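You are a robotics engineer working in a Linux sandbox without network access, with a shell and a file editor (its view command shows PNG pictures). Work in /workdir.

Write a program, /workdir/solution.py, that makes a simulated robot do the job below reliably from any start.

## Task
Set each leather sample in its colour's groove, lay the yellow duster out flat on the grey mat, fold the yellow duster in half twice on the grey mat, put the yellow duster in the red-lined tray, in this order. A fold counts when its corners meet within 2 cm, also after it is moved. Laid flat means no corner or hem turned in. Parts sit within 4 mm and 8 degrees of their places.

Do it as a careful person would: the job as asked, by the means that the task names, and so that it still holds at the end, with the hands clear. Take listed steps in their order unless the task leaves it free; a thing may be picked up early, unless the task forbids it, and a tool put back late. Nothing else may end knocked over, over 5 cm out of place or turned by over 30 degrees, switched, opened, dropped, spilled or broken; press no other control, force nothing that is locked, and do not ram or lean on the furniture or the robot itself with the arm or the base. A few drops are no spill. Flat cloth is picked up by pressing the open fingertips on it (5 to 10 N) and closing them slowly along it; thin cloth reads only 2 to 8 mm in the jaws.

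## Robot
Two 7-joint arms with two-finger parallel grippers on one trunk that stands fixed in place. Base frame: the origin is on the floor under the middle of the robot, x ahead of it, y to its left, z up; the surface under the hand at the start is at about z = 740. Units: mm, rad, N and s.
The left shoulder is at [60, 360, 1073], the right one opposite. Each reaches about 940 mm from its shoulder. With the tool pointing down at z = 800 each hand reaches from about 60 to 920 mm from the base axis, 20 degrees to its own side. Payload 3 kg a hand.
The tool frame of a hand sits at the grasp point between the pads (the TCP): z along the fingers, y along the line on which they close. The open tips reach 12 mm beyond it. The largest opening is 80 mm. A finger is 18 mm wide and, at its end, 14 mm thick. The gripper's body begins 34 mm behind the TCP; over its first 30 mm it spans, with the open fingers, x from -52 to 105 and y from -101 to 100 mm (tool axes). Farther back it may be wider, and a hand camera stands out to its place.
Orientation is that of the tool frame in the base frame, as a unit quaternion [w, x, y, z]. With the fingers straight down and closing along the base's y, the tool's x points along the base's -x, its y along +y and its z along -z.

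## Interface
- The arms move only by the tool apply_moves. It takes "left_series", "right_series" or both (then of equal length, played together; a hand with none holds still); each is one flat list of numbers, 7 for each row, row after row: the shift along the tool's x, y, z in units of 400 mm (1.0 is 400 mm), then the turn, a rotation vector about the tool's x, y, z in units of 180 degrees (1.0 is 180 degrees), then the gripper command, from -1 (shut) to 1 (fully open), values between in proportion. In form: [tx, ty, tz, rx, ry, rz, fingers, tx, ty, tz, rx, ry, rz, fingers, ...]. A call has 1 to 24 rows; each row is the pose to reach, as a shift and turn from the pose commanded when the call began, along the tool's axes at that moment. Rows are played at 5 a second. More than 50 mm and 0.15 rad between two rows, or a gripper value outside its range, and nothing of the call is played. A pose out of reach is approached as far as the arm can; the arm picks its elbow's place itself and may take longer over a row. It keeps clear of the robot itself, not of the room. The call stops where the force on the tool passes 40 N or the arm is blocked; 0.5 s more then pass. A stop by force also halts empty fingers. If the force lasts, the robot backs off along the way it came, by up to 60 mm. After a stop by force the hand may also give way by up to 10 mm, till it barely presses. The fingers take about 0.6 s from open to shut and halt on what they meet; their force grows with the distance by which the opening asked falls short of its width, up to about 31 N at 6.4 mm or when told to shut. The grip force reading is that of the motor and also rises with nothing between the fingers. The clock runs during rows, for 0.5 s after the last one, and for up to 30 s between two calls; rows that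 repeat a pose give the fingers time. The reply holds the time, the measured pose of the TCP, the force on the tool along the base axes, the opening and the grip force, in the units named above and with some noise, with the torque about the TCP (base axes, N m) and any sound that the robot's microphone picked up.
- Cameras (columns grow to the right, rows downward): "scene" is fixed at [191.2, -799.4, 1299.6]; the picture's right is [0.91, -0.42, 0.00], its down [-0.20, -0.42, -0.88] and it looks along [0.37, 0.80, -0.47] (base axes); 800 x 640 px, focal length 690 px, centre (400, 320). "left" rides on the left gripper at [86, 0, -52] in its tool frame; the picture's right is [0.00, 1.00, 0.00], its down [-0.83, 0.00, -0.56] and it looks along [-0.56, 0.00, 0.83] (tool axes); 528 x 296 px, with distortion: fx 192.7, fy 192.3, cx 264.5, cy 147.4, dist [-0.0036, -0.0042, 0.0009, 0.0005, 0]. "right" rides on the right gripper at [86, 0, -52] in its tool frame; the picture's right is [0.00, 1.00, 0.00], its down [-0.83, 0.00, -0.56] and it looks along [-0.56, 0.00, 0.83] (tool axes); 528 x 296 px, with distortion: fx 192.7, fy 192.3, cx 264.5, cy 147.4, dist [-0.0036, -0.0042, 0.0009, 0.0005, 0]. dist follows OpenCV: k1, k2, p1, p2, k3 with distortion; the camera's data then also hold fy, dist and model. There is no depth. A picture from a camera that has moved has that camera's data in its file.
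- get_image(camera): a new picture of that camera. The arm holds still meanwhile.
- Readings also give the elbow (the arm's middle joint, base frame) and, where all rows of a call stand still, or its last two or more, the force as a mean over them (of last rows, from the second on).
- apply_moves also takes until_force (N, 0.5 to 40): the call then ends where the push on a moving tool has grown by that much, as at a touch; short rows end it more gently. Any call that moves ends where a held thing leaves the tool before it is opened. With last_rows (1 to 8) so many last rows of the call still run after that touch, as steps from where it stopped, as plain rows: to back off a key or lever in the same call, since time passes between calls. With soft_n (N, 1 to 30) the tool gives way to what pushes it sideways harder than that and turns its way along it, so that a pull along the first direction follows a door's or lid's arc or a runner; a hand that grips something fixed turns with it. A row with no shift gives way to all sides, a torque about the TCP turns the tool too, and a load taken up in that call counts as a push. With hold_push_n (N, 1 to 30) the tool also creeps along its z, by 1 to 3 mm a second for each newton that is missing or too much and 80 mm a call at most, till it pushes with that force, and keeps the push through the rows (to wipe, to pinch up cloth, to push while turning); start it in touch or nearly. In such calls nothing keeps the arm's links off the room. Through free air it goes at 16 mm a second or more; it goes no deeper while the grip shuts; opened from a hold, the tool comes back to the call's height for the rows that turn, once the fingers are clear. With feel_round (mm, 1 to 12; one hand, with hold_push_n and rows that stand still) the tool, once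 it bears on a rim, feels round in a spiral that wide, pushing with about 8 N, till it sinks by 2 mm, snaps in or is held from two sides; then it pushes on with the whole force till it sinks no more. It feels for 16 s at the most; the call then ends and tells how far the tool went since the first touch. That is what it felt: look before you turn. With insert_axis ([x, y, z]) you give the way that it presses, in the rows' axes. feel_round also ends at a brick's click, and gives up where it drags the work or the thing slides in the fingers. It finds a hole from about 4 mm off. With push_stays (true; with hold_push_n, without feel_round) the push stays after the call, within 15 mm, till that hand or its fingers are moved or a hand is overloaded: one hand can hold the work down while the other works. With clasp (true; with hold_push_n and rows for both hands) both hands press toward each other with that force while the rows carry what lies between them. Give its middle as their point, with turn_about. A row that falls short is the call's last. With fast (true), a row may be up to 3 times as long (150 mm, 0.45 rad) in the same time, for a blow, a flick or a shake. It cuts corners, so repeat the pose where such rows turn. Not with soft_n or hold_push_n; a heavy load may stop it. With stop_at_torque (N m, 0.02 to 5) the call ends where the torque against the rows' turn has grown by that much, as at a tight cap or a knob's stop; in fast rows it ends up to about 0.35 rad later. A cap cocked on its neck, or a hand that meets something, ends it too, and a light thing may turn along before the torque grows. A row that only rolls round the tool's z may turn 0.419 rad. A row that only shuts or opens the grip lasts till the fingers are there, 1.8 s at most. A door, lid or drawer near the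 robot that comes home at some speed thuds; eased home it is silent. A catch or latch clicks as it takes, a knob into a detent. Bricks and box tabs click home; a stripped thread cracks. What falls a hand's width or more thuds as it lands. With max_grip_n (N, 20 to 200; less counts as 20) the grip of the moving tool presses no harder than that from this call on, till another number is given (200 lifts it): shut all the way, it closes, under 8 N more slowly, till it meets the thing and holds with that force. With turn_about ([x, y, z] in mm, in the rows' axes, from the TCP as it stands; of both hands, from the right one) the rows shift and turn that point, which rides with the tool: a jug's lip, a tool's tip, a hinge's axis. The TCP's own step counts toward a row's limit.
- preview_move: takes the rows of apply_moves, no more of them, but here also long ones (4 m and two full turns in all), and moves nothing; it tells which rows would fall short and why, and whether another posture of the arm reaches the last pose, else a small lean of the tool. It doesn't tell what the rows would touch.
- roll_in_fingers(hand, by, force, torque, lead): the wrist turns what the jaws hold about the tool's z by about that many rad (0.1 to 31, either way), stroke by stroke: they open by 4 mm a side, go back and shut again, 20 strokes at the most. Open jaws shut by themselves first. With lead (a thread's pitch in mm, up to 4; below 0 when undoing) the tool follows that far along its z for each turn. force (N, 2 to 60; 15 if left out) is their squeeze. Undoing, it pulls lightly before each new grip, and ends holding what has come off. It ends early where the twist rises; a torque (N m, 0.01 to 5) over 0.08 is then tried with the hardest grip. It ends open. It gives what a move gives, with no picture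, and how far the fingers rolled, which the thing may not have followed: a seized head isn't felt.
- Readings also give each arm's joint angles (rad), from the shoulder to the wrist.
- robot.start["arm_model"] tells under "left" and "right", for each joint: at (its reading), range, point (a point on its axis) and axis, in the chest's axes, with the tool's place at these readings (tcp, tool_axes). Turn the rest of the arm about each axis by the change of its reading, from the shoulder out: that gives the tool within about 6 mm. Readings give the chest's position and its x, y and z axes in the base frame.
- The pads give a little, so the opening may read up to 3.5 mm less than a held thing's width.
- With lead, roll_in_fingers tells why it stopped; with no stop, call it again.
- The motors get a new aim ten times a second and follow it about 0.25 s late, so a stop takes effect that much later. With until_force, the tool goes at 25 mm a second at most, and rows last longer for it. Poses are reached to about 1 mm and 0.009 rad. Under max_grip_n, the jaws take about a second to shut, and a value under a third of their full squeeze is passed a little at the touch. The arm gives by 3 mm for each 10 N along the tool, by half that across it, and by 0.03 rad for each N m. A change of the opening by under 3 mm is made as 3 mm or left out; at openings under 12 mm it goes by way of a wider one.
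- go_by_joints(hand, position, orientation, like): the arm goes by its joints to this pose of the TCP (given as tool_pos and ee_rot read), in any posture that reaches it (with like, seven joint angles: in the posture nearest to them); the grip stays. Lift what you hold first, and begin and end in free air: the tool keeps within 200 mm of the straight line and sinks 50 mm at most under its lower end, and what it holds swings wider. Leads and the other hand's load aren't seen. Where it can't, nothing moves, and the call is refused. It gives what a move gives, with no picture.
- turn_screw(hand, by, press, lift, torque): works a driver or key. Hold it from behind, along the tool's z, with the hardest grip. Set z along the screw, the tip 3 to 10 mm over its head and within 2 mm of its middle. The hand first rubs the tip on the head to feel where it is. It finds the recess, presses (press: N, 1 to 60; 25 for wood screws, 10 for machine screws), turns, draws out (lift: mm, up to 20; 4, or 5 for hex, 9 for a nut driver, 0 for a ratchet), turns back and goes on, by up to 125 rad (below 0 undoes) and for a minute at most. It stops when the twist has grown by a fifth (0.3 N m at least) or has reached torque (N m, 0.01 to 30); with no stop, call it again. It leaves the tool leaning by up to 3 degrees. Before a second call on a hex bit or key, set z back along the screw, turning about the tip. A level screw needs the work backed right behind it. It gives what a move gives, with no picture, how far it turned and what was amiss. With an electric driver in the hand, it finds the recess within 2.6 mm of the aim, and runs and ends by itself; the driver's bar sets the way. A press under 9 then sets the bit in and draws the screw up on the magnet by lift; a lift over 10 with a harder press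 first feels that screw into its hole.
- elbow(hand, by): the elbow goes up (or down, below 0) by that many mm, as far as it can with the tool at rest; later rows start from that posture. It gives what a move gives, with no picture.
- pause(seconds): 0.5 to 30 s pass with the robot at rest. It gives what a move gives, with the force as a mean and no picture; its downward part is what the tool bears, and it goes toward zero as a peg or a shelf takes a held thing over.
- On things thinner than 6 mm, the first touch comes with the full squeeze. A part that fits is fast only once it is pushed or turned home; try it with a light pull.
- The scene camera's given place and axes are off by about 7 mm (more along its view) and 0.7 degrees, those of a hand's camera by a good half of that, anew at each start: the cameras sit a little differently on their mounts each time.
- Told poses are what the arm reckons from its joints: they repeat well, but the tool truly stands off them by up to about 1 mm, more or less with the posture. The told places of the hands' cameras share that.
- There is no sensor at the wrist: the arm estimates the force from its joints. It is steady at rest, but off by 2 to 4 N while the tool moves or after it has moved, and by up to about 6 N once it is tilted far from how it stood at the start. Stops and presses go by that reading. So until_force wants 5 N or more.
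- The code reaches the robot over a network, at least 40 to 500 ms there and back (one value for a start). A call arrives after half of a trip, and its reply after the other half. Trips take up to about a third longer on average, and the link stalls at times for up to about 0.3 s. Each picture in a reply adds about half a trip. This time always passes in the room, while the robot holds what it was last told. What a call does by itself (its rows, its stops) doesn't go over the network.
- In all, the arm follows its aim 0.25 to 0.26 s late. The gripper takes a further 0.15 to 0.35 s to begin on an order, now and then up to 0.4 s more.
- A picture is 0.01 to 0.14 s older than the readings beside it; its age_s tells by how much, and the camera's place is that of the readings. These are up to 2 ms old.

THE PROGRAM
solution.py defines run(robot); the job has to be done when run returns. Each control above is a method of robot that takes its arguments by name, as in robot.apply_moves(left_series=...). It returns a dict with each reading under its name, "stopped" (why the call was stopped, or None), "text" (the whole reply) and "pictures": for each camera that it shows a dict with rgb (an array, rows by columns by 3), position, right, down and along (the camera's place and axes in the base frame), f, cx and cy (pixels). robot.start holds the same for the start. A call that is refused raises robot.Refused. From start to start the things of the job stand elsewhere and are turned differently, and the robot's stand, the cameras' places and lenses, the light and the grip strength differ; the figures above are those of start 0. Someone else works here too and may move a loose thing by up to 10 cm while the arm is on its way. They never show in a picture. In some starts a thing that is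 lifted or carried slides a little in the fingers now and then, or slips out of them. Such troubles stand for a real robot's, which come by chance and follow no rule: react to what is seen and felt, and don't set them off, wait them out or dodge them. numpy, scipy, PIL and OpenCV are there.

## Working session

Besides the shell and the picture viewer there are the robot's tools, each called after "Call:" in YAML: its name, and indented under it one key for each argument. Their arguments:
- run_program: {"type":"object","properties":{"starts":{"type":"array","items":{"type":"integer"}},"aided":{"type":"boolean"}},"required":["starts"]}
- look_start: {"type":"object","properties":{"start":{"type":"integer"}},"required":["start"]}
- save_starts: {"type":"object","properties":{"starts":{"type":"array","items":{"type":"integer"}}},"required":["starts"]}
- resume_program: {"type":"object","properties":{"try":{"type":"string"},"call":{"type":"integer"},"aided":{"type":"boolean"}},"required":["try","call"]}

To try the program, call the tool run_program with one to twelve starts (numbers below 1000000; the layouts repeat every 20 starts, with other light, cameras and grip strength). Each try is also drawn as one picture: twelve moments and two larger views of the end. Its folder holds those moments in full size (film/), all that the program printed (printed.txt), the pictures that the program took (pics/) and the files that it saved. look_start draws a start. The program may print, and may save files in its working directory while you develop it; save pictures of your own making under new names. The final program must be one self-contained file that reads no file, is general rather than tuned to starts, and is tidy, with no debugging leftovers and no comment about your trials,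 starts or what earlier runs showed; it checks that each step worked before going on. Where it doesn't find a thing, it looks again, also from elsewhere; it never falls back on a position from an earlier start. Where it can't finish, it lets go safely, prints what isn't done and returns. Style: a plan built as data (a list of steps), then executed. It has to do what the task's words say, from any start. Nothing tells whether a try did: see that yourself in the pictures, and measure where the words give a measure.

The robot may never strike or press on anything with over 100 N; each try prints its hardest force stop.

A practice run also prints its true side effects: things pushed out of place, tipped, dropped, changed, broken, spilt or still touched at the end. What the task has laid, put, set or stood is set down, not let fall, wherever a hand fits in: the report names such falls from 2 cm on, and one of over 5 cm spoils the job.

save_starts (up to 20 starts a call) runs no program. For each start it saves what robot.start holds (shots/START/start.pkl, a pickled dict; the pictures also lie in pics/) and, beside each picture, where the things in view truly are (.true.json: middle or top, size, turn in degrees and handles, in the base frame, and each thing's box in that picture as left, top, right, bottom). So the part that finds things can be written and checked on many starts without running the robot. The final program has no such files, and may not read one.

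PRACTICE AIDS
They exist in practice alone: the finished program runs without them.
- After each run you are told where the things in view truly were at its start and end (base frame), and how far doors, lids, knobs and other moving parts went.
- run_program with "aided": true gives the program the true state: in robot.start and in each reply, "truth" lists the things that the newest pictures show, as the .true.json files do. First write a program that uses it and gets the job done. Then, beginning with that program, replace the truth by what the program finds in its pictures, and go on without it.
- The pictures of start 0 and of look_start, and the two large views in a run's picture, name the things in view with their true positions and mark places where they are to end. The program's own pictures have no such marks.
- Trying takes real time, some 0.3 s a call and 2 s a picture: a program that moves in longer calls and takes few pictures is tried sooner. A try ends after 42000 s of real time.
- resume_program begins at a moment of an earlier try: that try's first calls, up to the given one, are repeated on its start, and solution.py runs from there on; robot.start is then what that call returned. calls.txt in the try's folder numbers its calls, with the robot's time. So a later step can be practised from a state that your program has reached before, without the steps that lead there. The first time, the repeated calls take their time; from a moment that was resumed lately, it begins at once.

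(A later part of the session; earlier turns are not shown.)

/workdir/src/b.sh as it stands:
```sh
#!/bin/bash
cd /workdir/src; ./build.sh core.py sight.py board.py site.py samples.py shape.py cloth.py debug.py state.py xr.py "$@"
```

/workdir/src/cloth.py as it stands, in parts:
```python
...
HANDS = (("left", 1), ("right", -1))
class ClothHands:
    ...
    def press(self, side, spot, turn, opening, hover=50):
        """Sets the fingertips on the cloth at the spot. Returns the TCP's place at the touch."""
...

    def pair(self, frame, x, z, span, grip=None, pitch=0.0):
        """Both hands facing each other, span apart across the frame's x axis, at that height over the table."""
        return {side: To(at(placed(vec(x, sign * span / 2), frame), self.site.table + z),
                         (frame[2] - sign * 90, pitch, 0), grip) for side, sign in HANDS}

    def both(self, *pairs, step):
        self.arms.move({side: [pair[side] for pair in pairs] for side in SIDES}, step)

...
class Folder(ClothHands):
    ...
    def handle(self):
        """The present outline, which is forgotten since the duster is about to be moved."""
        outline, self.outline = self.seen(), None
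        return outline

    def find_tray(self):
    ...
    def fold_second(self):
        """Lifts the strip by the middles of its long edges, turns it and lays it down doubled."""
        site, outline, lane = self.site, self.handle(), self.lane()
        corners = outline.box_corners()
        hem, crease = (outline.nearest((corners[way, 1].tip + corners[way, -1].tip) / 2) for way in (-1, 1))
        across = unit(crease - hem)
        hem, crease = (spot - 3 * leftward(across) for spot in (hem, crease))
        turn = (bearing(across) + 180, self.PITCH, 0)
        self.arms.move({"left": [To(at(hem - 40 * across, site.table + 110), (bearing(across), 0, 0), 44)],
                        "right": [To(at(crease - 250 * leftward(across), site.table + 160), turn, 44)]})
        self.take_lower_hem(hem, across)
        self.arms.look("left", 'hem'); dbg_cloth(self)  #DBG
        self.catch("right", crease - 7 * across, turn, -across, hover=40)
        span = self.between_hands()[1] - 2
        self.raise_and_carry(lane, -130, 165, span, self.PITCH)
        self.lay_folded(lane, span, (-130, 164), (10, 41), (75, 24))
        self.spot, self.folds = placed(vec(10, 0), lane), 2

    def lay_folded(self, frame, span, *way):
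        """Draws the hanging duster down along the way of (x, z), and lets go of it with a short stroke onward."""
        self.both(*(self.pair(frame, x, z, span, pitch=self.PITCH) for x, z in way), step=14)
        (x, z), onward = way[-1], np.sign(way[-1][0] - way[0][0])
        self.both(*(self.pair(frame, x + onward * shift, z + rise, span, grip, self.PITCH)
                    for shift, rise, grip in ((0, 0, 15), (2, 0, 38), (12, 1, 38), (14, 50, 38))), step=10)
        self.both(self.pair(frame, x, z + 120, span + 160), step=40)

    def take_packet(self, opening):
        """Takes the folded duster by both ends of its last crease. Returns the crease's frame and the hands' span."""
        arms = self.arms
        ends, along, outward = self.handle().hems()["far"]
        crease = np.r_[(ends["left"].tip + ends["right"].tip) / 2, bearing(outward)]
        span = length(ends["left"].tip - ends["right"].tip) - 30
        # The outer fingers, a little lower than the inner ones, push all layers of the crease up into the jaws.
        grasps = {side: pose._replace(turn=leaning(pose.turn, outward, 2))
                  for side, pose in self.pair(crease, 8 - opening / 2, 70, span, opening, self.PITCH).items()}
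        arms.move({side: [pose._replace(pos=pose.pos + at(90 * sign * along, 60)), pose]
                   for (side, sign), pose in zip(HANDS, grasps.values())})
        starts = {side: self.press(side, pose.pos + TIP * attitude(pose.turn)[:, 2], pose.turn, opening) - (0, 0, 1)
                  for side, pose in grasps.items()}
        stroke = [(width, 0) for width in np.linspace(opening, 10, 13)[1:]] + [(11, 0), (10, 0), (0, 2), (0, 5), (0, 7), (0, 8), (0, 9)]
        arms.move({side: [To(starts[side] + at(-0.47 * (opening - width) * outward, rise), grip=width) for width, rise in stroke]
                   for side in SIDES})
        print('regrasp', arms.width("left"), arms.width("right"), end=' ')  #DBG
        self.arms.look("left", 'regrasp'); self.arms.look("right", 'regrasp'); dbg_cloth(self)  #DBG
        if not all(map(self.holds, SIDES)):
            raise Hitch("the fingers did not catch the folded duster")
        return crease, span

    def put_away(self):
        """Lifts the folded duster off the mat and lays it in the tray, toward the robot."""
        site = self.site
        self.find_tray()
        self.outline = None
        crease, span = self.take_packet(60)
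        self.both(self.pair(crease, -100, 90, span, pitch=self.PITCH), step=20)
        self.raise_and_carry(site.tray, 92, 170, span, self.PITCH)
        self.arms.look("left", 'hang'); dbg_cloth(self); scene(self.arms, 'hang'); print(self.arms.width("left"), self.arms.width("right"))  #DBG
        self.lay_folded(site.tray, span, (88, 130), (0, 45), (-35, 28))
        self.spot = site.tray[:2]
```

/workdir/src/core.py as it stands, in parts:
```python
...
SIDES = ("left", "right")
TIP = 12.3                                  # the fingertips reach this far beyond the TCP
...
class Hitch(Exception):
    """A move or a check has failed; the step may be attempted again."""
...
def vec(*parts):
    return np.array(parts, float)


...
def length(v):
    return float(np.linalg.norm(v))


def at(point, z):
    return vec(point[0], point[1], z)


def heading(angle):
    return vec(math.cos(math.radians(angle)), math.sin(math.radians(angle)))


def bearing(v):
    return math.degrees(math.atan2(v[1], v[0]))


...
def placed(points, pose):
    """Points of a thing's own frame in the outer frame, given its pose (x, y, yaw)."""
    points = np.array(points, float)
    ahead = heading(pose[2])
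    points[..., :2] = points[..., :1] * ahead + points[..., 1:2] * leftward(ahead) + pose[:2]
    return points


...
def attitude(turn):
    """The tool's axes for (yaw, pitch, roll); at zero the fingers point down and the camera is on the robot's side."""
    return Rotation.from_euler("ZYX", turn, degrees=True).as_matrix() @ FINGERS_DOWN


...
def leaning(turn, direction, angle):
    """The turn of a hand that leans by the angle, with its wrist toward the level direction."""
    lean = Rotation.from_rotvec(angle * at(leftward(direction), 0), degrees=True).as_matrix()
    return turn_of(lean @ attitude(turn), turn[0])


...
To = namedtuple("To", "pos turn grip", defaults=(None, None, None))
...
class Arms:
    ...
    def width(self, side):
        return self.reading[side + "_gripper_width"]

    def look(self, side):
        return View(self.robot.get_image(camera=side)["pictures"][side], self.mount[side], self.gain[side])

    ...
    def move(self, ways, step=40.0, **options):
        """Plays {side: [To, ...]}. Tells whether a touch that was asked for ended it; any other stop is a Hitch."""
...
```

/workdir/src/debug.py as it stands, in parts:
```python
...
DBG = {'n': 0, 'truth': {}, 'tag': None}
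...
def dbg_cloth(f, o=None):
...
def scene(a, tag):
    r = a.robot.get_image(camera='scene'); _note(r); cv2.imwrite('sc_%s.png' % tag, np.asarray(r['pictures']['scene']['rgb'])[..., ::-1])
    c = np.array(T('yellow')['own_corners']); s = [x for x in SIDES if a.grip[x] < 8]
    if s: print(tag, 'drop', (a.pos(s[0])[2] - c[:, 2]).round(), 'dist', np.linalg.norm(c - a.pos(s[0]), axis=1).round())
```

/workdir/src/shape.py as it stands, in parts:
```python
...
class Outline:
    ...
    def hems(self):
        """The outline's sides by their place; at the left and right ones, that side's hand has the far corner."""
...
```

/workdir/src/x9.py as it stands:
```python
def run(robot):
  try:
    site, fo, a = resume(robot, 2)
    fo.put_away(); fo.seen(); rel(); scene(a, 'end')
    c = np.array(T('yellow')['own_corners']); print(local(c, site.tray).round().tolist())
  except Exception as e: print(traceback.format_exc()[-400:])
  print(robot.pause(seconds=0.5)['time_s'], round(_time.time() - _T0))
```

```bash
cd /workdir/src; python3 - <<'EOF'
s=open('cloth.py').read()
s=s.replace('''    def pair(self, frame, x, z, span, grip=None, pitch=0.0):
        """Both hands facing each other, span apart across the frame's x axis, at that height over the table."""
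        return {side: To(at(placed(vec(x, sign * span / 2), frame), self.site.table + z),
                         (frame[2] - sign * 90, pitch, 0), grip) for side, sign in HANDS}
''','''    def pair(self, frame, x, z, span, grip=None, pitch=0.0, lean=0.0):
        """Both hands facing each other, span apart across the frame's x axis, toward which their wrists lean."""
        return {side: To(at(placed(vec(x, sign * span / 2), frame), self.site.table + z),
                         leaning((frame[2] - sign * 90, pitch, 0), heading(frame[2]), lean), grip) for side, sign in HANDS}
''')
i=s.index('    def lay_folded')
s=s[:i]+'''    def lay_folded(self, frame, span, *way):
        """Draws the hanging duster down along the way of (x, z, lean), and lets go of it with a short stroke onward."""
        self.both(*(self.pair(frame, x, z, span, None, self.PITCH, lean) for x, z, lean in way), step=14)
        x, z, lean = way[-1]
        self.both(*(self.pair(frame, x + shift, z + rise, span, grip, self.PITCH, lean)
                    for shift, rise, grip in ((0, 0, 15), (2, 0, 38), (12, 1, 38), (14, 50, 38))), step=10)
        self.both(self.pair(frame, x + 40, z + 120, span + 160), step=40)

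    def take_packet(self, opening):
        """Takes the folded duster by both ends of its last crease. Returns the crease's frame and the hands' span."""
        arms = self.arms
        ends, along, outward = self.handle().hems()["far"]
        crease = np.r_[(ends["left"].tip + ends["right"].tip) / 2, bearing(outward)]
        span = length(ends["left"].tip - ends["right"].tip) - 30
        # The outer fingers, a little lower than the inner ones, push the crease up into the jaws.
        grasps = self.pair(crease, 8 - opening / 2, 70, span, opening, self.PITCH, 3)
        arms.move({side: [pose._replace(pos=pose.pos + at(90 * sign * along, 60)), pose]
                   for (side, sign), pose in zip(HANDS, grasps.values())})
        starts = {side: self.press(side, pose.pos + TIP * attitude(pose.turn)[:, 2], pose.turn, opening) - (0, 0, 1)
                  for side, pose in grasps.items()}
        scoop = [(0.47 * (opening - width), 0, width) for width in np.linspace(opening, 10, 10)[1:]]
        scoop += [(0.47 * opening, rise, 0) for rise in (2, 4, 5, 6, 7)]
        # The crease is then stood up, and the jaws slide down it to hold the inner layers too.
        back = 0.47 * opening + 10
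        slide = [(back, 14, 0), (back, 19, 0), (back, 20, 20), (back, 19, 20), (back, 18, 20), (back, 11, 20), (back, 5, 20)]
        slide += [(back, rise, 0) for rise in (4, 5, 6, 7, 8, 9)]
        for stroke in (scoop, slide):
            arms.move({side: [To(starts[side] + at(-shift * outward, rise), grip=width) for shift, rise, width in stroke]
                       for side in SIDES})
            print('regrasp', arms.width("left"), arms.width("right"), end=' ')  #DBG
            self.arms.look("left", 'regrasp'); self.arms.look("right", 'regrasp'); dbg_cloth(self)  #DBG
        if not all(map(self.holds, SIDES)):
            raise Hitch("the fingers did not catch the folded duster")
        return crease, span

    def put_away(self):
        """Lifts the folded duster off the mat and lays it in the tray; leaning wrists keep the arms off the trunk."""
        site = self.site
        self.find_tray()
        self.outline = None
        crease, span = self.take_packet(44)
        self.both(self.pair(crease, -90, 100, span, None, self.PITCH), self.pair(crease, -100, 175, span, None, self.PITCH, 25),
                  self.pair(site.tray, -84, 170, span, None, self.PITCH, 25), step=22)
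        self.arms.look("left", 'hang'); dbg_cloth(self); scene(self.arms, 'hang'); print(self.arms.width("left"), self.arms.width("right"))  #DBG
        self.lay_folded(site.tray, span, (-82, 135, 25), (8, 48, 14), (40, 28, 8))
        self.spot = site.tray[:2]
'''
s=s.replace("self.lay_folded(lane, span, (-130, 164), (10, 41), (75, 24))","self.lay_folded(lane, span, (-130, 164, 0), (10, 41, 0), (75, 24, 0))")
open('cloth.py','w').write(s)
EOF
./b.sh x9.py
```

```text
built
```

Call:
resume_program:
  try: "055_start13"
  call: 161
  aided: true

```text
start 13: the program ran to its end; ended at 412 s after 34 calls; force stops 0; side effects: none; picture: runs/062_start13/film.png
truly, at the start (base frame, mm): grooved sample board middle [350.0, -280.0, 748.0], turned 75.0 degrees; tan leather sample middle [614.0, -340.0, 745.0], turned -93.0 degrees; black leather sample middle [512.0, -381.0, 745.0], turned -87.0 degrees; red leather sample middle [638.0, -387.0, 745.0], turned -76.0 degrees; teal leather sample middle [519.0, -248.0, 747.0], turned 5.0 degrees; brown studded leather sample middle [637.0, -441.0, 745.0], turned -74.0 degrees; silver glitter leather sample middle [499.0, -322.0, 745.0], turned -89.0 degrees; pink glitter leather sample middle [606.0, -272.0, 745.0], turned 128.0 degrees; yellow duster middle [657.0, 306.0, 757.0], its own corners [[749.0, 354.0, 741.0], [752.0, 270.0, 741.0], [562.0, 304.0, 742.0], [643.0, 391.0, 741.0]], 26% lying open; grey mat top [467.0, -40.0, 742.0], turned 90.0 degrees; cloth tray top [369.0, 273.0, 744.0], turned -94.0 degrees; sample leaflet middle [813.0, -261.0, 873.0], turned -88.0 degrees; red-lined tray middle [369.0, 273.0, 752.0], turned -94.0 degrees; folded teal t-shirt middle [423.0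, -602.0, 771.0], turned -89.0 degrees
truly, at the end (base frame, mm): grooved sample board middle [350.0, -280.0, 748.0], turned 75.0 degrees; tan leather sample middle [614.0, -340.0, 745.0], turned -93.0 degrees; black leather sample middle [512.0, -381.0, 745.0], turned -87.0 degrees; red leather sample middle [638.0, -387.0, 745.0], turned -76.0 degrees; teal leather sample middle [519.0, -248.0, 747.0], turned 5.0 degrees; brown studded leather sample middle [637.0, -441.0, 745.0], turned -74.0 degrees; silver glitter leather sample middle [499.0, -322.0, 745.0], turned -89.0 degrees; pink glitter leather sample middle [606.0, -272.0, 745.0], turned 128.0 degrees; yellow duster middle [359.0, 271.0, 747.0], its own corners [[290.0, 342.0, 749.0], [290.0, 341.0, 745.0], [300.0, 343.0, 745.0], [305.0, 345.0, 748.0]], 26% lying open; grey mat top [467.0, -40.0, 742.0], turned 90.0 degrees; cloth tray top [369.0, 273.0, 744.0], turned -94.0 degrees; red-lined tray middle [369.0, 273.0, 752.0], turned -94.0 degrees; folded teal t-shirt middle [423.0, -602.0, 771.0], turned -89.0 degrees; folded teal t-shirt middle [426.0, -598.0, 750.0], turned -91.0 degrees; blue-lined tray middle [632.0, -605.0, 750.0], turned -90.0 degrees; pink tin middle [407.0, -805.0, 755.0], turned -90.0 degrees
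tray [-1.2 -0.7  1. ] [ 0.   39.21  0.  ]
[4 t371 open 0.26 cov 0.25 box 155 148@18,37 dent 3 fl 5 5 2 1 z 2 1 1 2 gaps 2 6 7 7 9 12]
regrasp 10.5 3.1 [6 t385 open 0.21 z 2 1 1 3 gaps 1 5 10 10 11 11]
regrasp 7.4 3.1 [8 t388 open 0.22 z 3 1 1 3 gaps 3 10 11 12 14 15]
[9 t395 open 0.07 z 36 34 40 54 gaps 10 11 18 20 20 20]
hang drop [132. 134. 130. 114.] dist [133. 135. 130. 116.]
7.4 3.1
[10 t410 open 0.26 cov 0.25 box 153 153@-106,308 dent 3 fl 1 5 1 2 z 7 3 3 6 gaps 4 6 10 11 15 16]
   rel [[-6, -1, 2], [-6, -2, -2], [4, 0, -2], [9, 2, 1]]
[[-81.0, 66.0], [-81.0, 65.0], [-71.0, 67.0], [-67.0, 69.0]]
412.1 106
```

```bash
cd /workdir/src; wc -l *.py; cat core.py
```

```text
   251 board.py
   436 cloth.py
   271 core.py
    84 debug.py
   345 samples.py
   151 shape.py
   178 sight.py
    93 site.py
     1 state.py
    29 x1.py
    13 x2.py
    12 x3.py
    17 x4.py
    18 x5.py
    28 x6.py
    18 x7.py
    29 x8.py
     7 x9.py
    18 xr.py
  1999 total
"""Sets the leather samples in their grooves, then spreads, folds and puts away the duster.

Lengths are in mm and angles in degrees, in the robot's base frame, unless a comment says otherwise.
"""
import math
from collections import namedtuple

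import cv2
import numpy as np
from scipy import ndimage, optimize
from scipy.spatial.transform import Rotation

SIDES = ("left", "right")
TIP = 12.3                                  # the fingertips reach this far beyond the TCP
CAMERA_AT = np.array([86.5, 0.0, -52.0])    # a hand camera's place in the tool frame
FINGERS_DOWN = np.diag([-1.0, 1.0, -1.0])
SHOULDERS = {"left": (60.0, 360.0, 1073.0), "right": (60.0, -360.0, 1073.0)}
LOWEST_YAW = {"left": -225.0, "right": -135.0}


class Hitch(Exception):
    """A move or a check has failed; the step may be attempted again."""


# ---------------------------------------------------------------- geometry

def vec(*parts):
    return np.array(parts, float)


def unit(v):
    return np.asarray(v, float) / np.linalg.norm(v)


def length(v):
    return float(np.linalg.norm(v))


def at(point, z):
    return vec(point[0], point[1], z)


def heading(angle):
    return vec(math.cos(math.radians(angle)), math.sin(math.radians(angle)))


def bearing(v):
    return math.degrees(math.atan2(v[1], v[0]))


def leftward(v):
    return vec(-v[1], v[0])


def wrap(angle, period=360.0):
    return (angle + period / 2) % period - period / 2


def placed(points, pose):
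    """Points of a thing's own frame in the outer frame, given its pose (x, y, yaw)."""
    points = np.array(points, float)
    ahead = heading(pose[2])
    points[..., :2] = points[..., :1] * ahead + points[..., 1:2] * leftward(ahead) + pose[:2]
    return points


def local(points, pose):
    """Points of the outer frame in the frame of a thing with the pose (x, y, yaw)."""
    ahead = heading(pose[2])
    return (np.asarray(points, float)[..., :2] - pose[:2]) @ np.array([ahead, leftward(ahead)]).T


def attitude(turn):
    """The tool's axes for (yaw, pitch, roll); at zero the fingers point down and the camera is on the robot's side."""
    return Rotation.from_euler("ZYX", turn, degrees=True).as_matrix() @ FINGERS_DOWN


def turn_of(axes, yaw):
    """The (yaw, pitch, roll) of the tool's axes, with the yaw nearest to the given one."""
    turn = Rotation.from_matrix(axes @ FINGERS_DOWN).as_euler("ZYX", degrees=True)
    turn[0] = yaw + wrap(turn[0] - yaw)
    return turn


def leaning(turn, direction, angle):
    """The turn of a hand that leans by the angle, with its wrist toward the level direction."""
    lean = Rotation.from_rotvec(angle * at(leftward(direction), 0), degrees=True).as_matrix()
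    return turn_of(lean @ attitude(turn), turn[0])


def yaw_facing(side, direction):
    """The yaw, within the arm's range, at which the hand's camera looks along the direction."""
    return (bearing(direction) - LOWEST_YAW[side]) % 360 + LOWEST_YAW[side]


To = namedtuple("To", "pos turn grip", defaults=(None, None, None))


def vantage(target, distance, yaw, pitch=23.0, grip=None):
    """The hand's pose that has the target in the middle of the free part of its camera's picture."""
    axes = attitude((yaw, pitch, 0.0))
    sight = axes @ vec(-math.sin(math.radians(23)), 0.0, math.cos(math.radians(23)))
    return To(target - distance * sight - axes @ CAMERA_AT, (yaw, pitch, 0.0), grip)


def within_reach(side, pose):
    wrist = pose.pos - 210 * attitude(pose.turn)[:, 2]
    return length(wrist - SHOULDERS[side]) < 790


# ---------------------------------------------------------------- cameras

class View:
    """A picture with its camera's geometry; mount corrects the camera's told pose, and gain its colour cast."""

    FINGER_ROW = 200

    def __init__(self, picture, mount, gain):
        self.picture, self.gain = picture, gain
        self.rgb = np.asarray(picture["rgb"])
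        u, _, vt = np.linalg.svd(np.array([picture["right"], picture["down"], picture["along"]], float))
        told = u @ vt
        self.axes = Rotation.from_rotvec(mount[3:], degrees=True).as_matrix() @ told
        self.eye = np.array(picture["position"], float) + mount[:3] @ told
        self.focal = vec(picture["f"], picture.get("fy", picture["f"]))
        self.middle = vec(picture["cx"], picture["cy"])
        self.dist = np.array(picture.get("dist", np.zeros(5)), float)

    def project(self, points):
        seen = (np.asarray(points, float) - self.eye) @ self.axes.T
        depth = np.maximum(seen[..., 2], 1e-3)
        x, y = seen[..., 0] / depth, seen[..., 1] / depth
        k1, k2, p1, p2, k3 = self.dist
        r2 = np.minimum(x * x + y * y, 3.0)
        gain = 1 + r2 * (k1 + r2 * (k2 + r2 * k3))
        bent = np.stack([x * gain + 2 * p1 * x * y + p2 * (r2 + 2 * x * x),
                         y * gain + 2 * p2 * x * y + p1 * (r2 + 2 * y * y)], -1)
        return bent * self.focal + self.middle

    def on_level(self, pixels, z):
        """Where the rays through the pixels meet the level z."""
        matrix = np.array([[self.focal[0], 0, self.middle[0]], [0, self.focal[1], self.middle[1]], [0, 0, 1]])
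        flat = cv2.undistortPoints(np.asarray(pixels, float).reshape(-1, 1, 2), matrix, self.dist).reshape(-1, 2)
        rays = np.c_[flat, np.ones(len(flat))] @ self.axes
        return self.eye + rays * (z - self.eye[2]) / rays[:, 2:]

    def shows(self, pixels):
        """Which pixels lie in the picture and clear of the hand's own fingers."""
        rows, columns = self.rgb.shape[:2]
        u, v = pixels[..., 0], pixels[..., 1]
        return (u > 2) & (u < columns - 3) & (v > 2) & (v < self.FINGER_ROW)

    def colours(self, pixels):
        """The picture's colours at an array (rows, columns, 2) of pixels."""
        grid = pixels.astype(np.float32)
        return cv2.remap(self.rgb * np.float32(self.gain), grid[..., 0], grid[..., 1], cv2.INTER_LINEAR,
                         borderMode=cv2.BORDER_REPLICATE)

    def white(self):
        """The lightness of the table, on the scale of tones()."""
        return float(np.log(np.percentile(self.rgb[:self.FINGER_ROW:2, ::2].mean(-1), 90) + 8))


# ---------------------------------------------------------------- arms

class Arms:
    """Plays waypoints on one or both arms and keeps their latest readings."""

    def __init__(self, robot):
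        self.robot = robot
        self.reading = robot.start
        self.grip = {side: self.width(side) if self.width(side) > 12 else 0.0 for side in SIDES}
        self.mount = {side: np.zeros(6) for side in SIDES}
        self.gain = {side: np.ones(3) for side in SIDES}
        self.yaw = {side: 0.0 for side in SIDES}
        for side in SIDES:
            self.yaw[side] = yaw_facing(side, heading(self.turn(side)[0]))

    def pos(self, side):
        return np.array(self.reading[side + "_tool_pos"], float)

    def axes(self, side):
        w, x, y, z = self.reading[side + "_ee_rot"]
        return Rotation.from_quat([x, y, z, w]).as_matrix()

    def turn(self, side):
        return turn_of(self.axes(side), self.yaw[side])

    def width(self, side):
        return self.reading[side + "_gripper_width"]

    def look(self, side):
        return View(self.robot.get_image(camera=side)["pictures"][side], self.mount[side], self.gain[side])

    def wait(self, seconds=0.5):
        self.reading = self.robot.pause(seconds=seconds)

    def untwist(self, side, limit=0.7):
        """Brings the elbow back over the arm if it has wandered; the hand must be well clear of things."""
        joints = self.reading[side + "_joint angles"]
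        if abs(joints[2]) > limit:
            offset = (self.pos(side) - SHOULDERS[side])[:2]
            swing = math.radians(bearing(offset))
            upright = [swing, (length(offset) - 450) / 350, 0, joints[3], 0, 1.0, swing - math.radians(self.yaw[side])]
            try:
                self.reading = self.robot.go_by_joints(hand=side, position=self.reading[side + "_tool_pos"],
                                                       orientation=self.reading[side + "_ee_rot"], like=upright)
            except self.robot.Refused:
                self.reading = self.robot.elbow(hand=side, by=200)
            print('untwist', joints, self.reading[side + "_joint angles"], self.reading['stopped'])  #DBG

    def _states(self, ways, step):
        """Cuts the waypoints into rows of (x, y, z, yaw, pitch, roll, grip), equally many for each hand."""
        now = {side: np.r_[self.pos(side), self.turn(side), self.grip[side]] for side in ways}
        states = {side: [] for side in ways}
        for i in range(max(map(len, ways.values()))):
            aims, count = {}, 0
            for side, way in ways.items():
                aims[side] = aim = now[side].copy()
                for part, value in zip((slice(0, 3), slice(3, 6), slice(6, 7)), way[min(i, len(way) - 1)]):
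                    if value is not None:
                        aim[part] = value
                change = aim - now[side]
                count = max(count, length(change[:3]) / step, length(change[3:6]) / 7.5, change.any())
            for side in ways:
                states[side] += list(np.linspace(now[side], aims[side], math.ceil(count) + 1)[1:])
            now = aims
        return states

    def _series(self, side, states):
        origin, axes = self.pos(side), self.axes(side)
        series = []
        for state in states:
            series += list((state[:3] - origin) @ axes / 400)
            series += list(Rotation.from_matrix(axes.T @ attitude(state[3:6])).as_rotvec() / math.pi)
            series.append(np.clip(state[6] / 40 - 1, -1, 1))
        return [float(number) for number in series]

    def move(self, ways, step=40.0, **options):
        """Plays {side: [To, ...]}. Tells whether a touch that was asked for ended it; any other stop is a Hitch."""
        states = self._states(ways, step)
        count = max(map(len, states.values()))
        for rows in np.array_split(range(count), math.ceil(count / 22)) if count else ():
            part = {side: [states[side][row] for row in rows] for side in ways}
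            series = {side + "_series": self._series(side, part[side]) for side in ways}
            try:
                self.reading = self.robot.apply_moves(**series, **options)
            except self.robot.Refused as refusal:
                raise Hitch(f"a move was refused: {refusal}") from refusal
            stopped = self.reading["stopped"]
            for side in ways:
                self.yaw[side] = part[side][-1][3]
                self.grip[side] = self.width(side) if stopped and self.width(side) > 12 else part[side][-1][6]
            if stopped and "as much as was asked" in stopped:
                return True
            if stopped:
                raise Hitch(stopped)
        return False

    def go(self, side, *way, **options):
        return self.move({side: way}, **options)

    def touch(self, side, spot, turn, lowest, highest):
        """Lowers the TCP over the spot till the hand feels a touch below highest, or reaches lowest."""
        if length(self.pos(side)[:2] - spot[:2]) > 10:
            raise Hitch("the hand does not reach the spot")
        for _ in range(4):
            self.go(side, To(at(spot, lowest), turn), step=2.0, until_force=5)
            if self.pos(side)[2] < highest:
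                break
        return self.pos(side)
```

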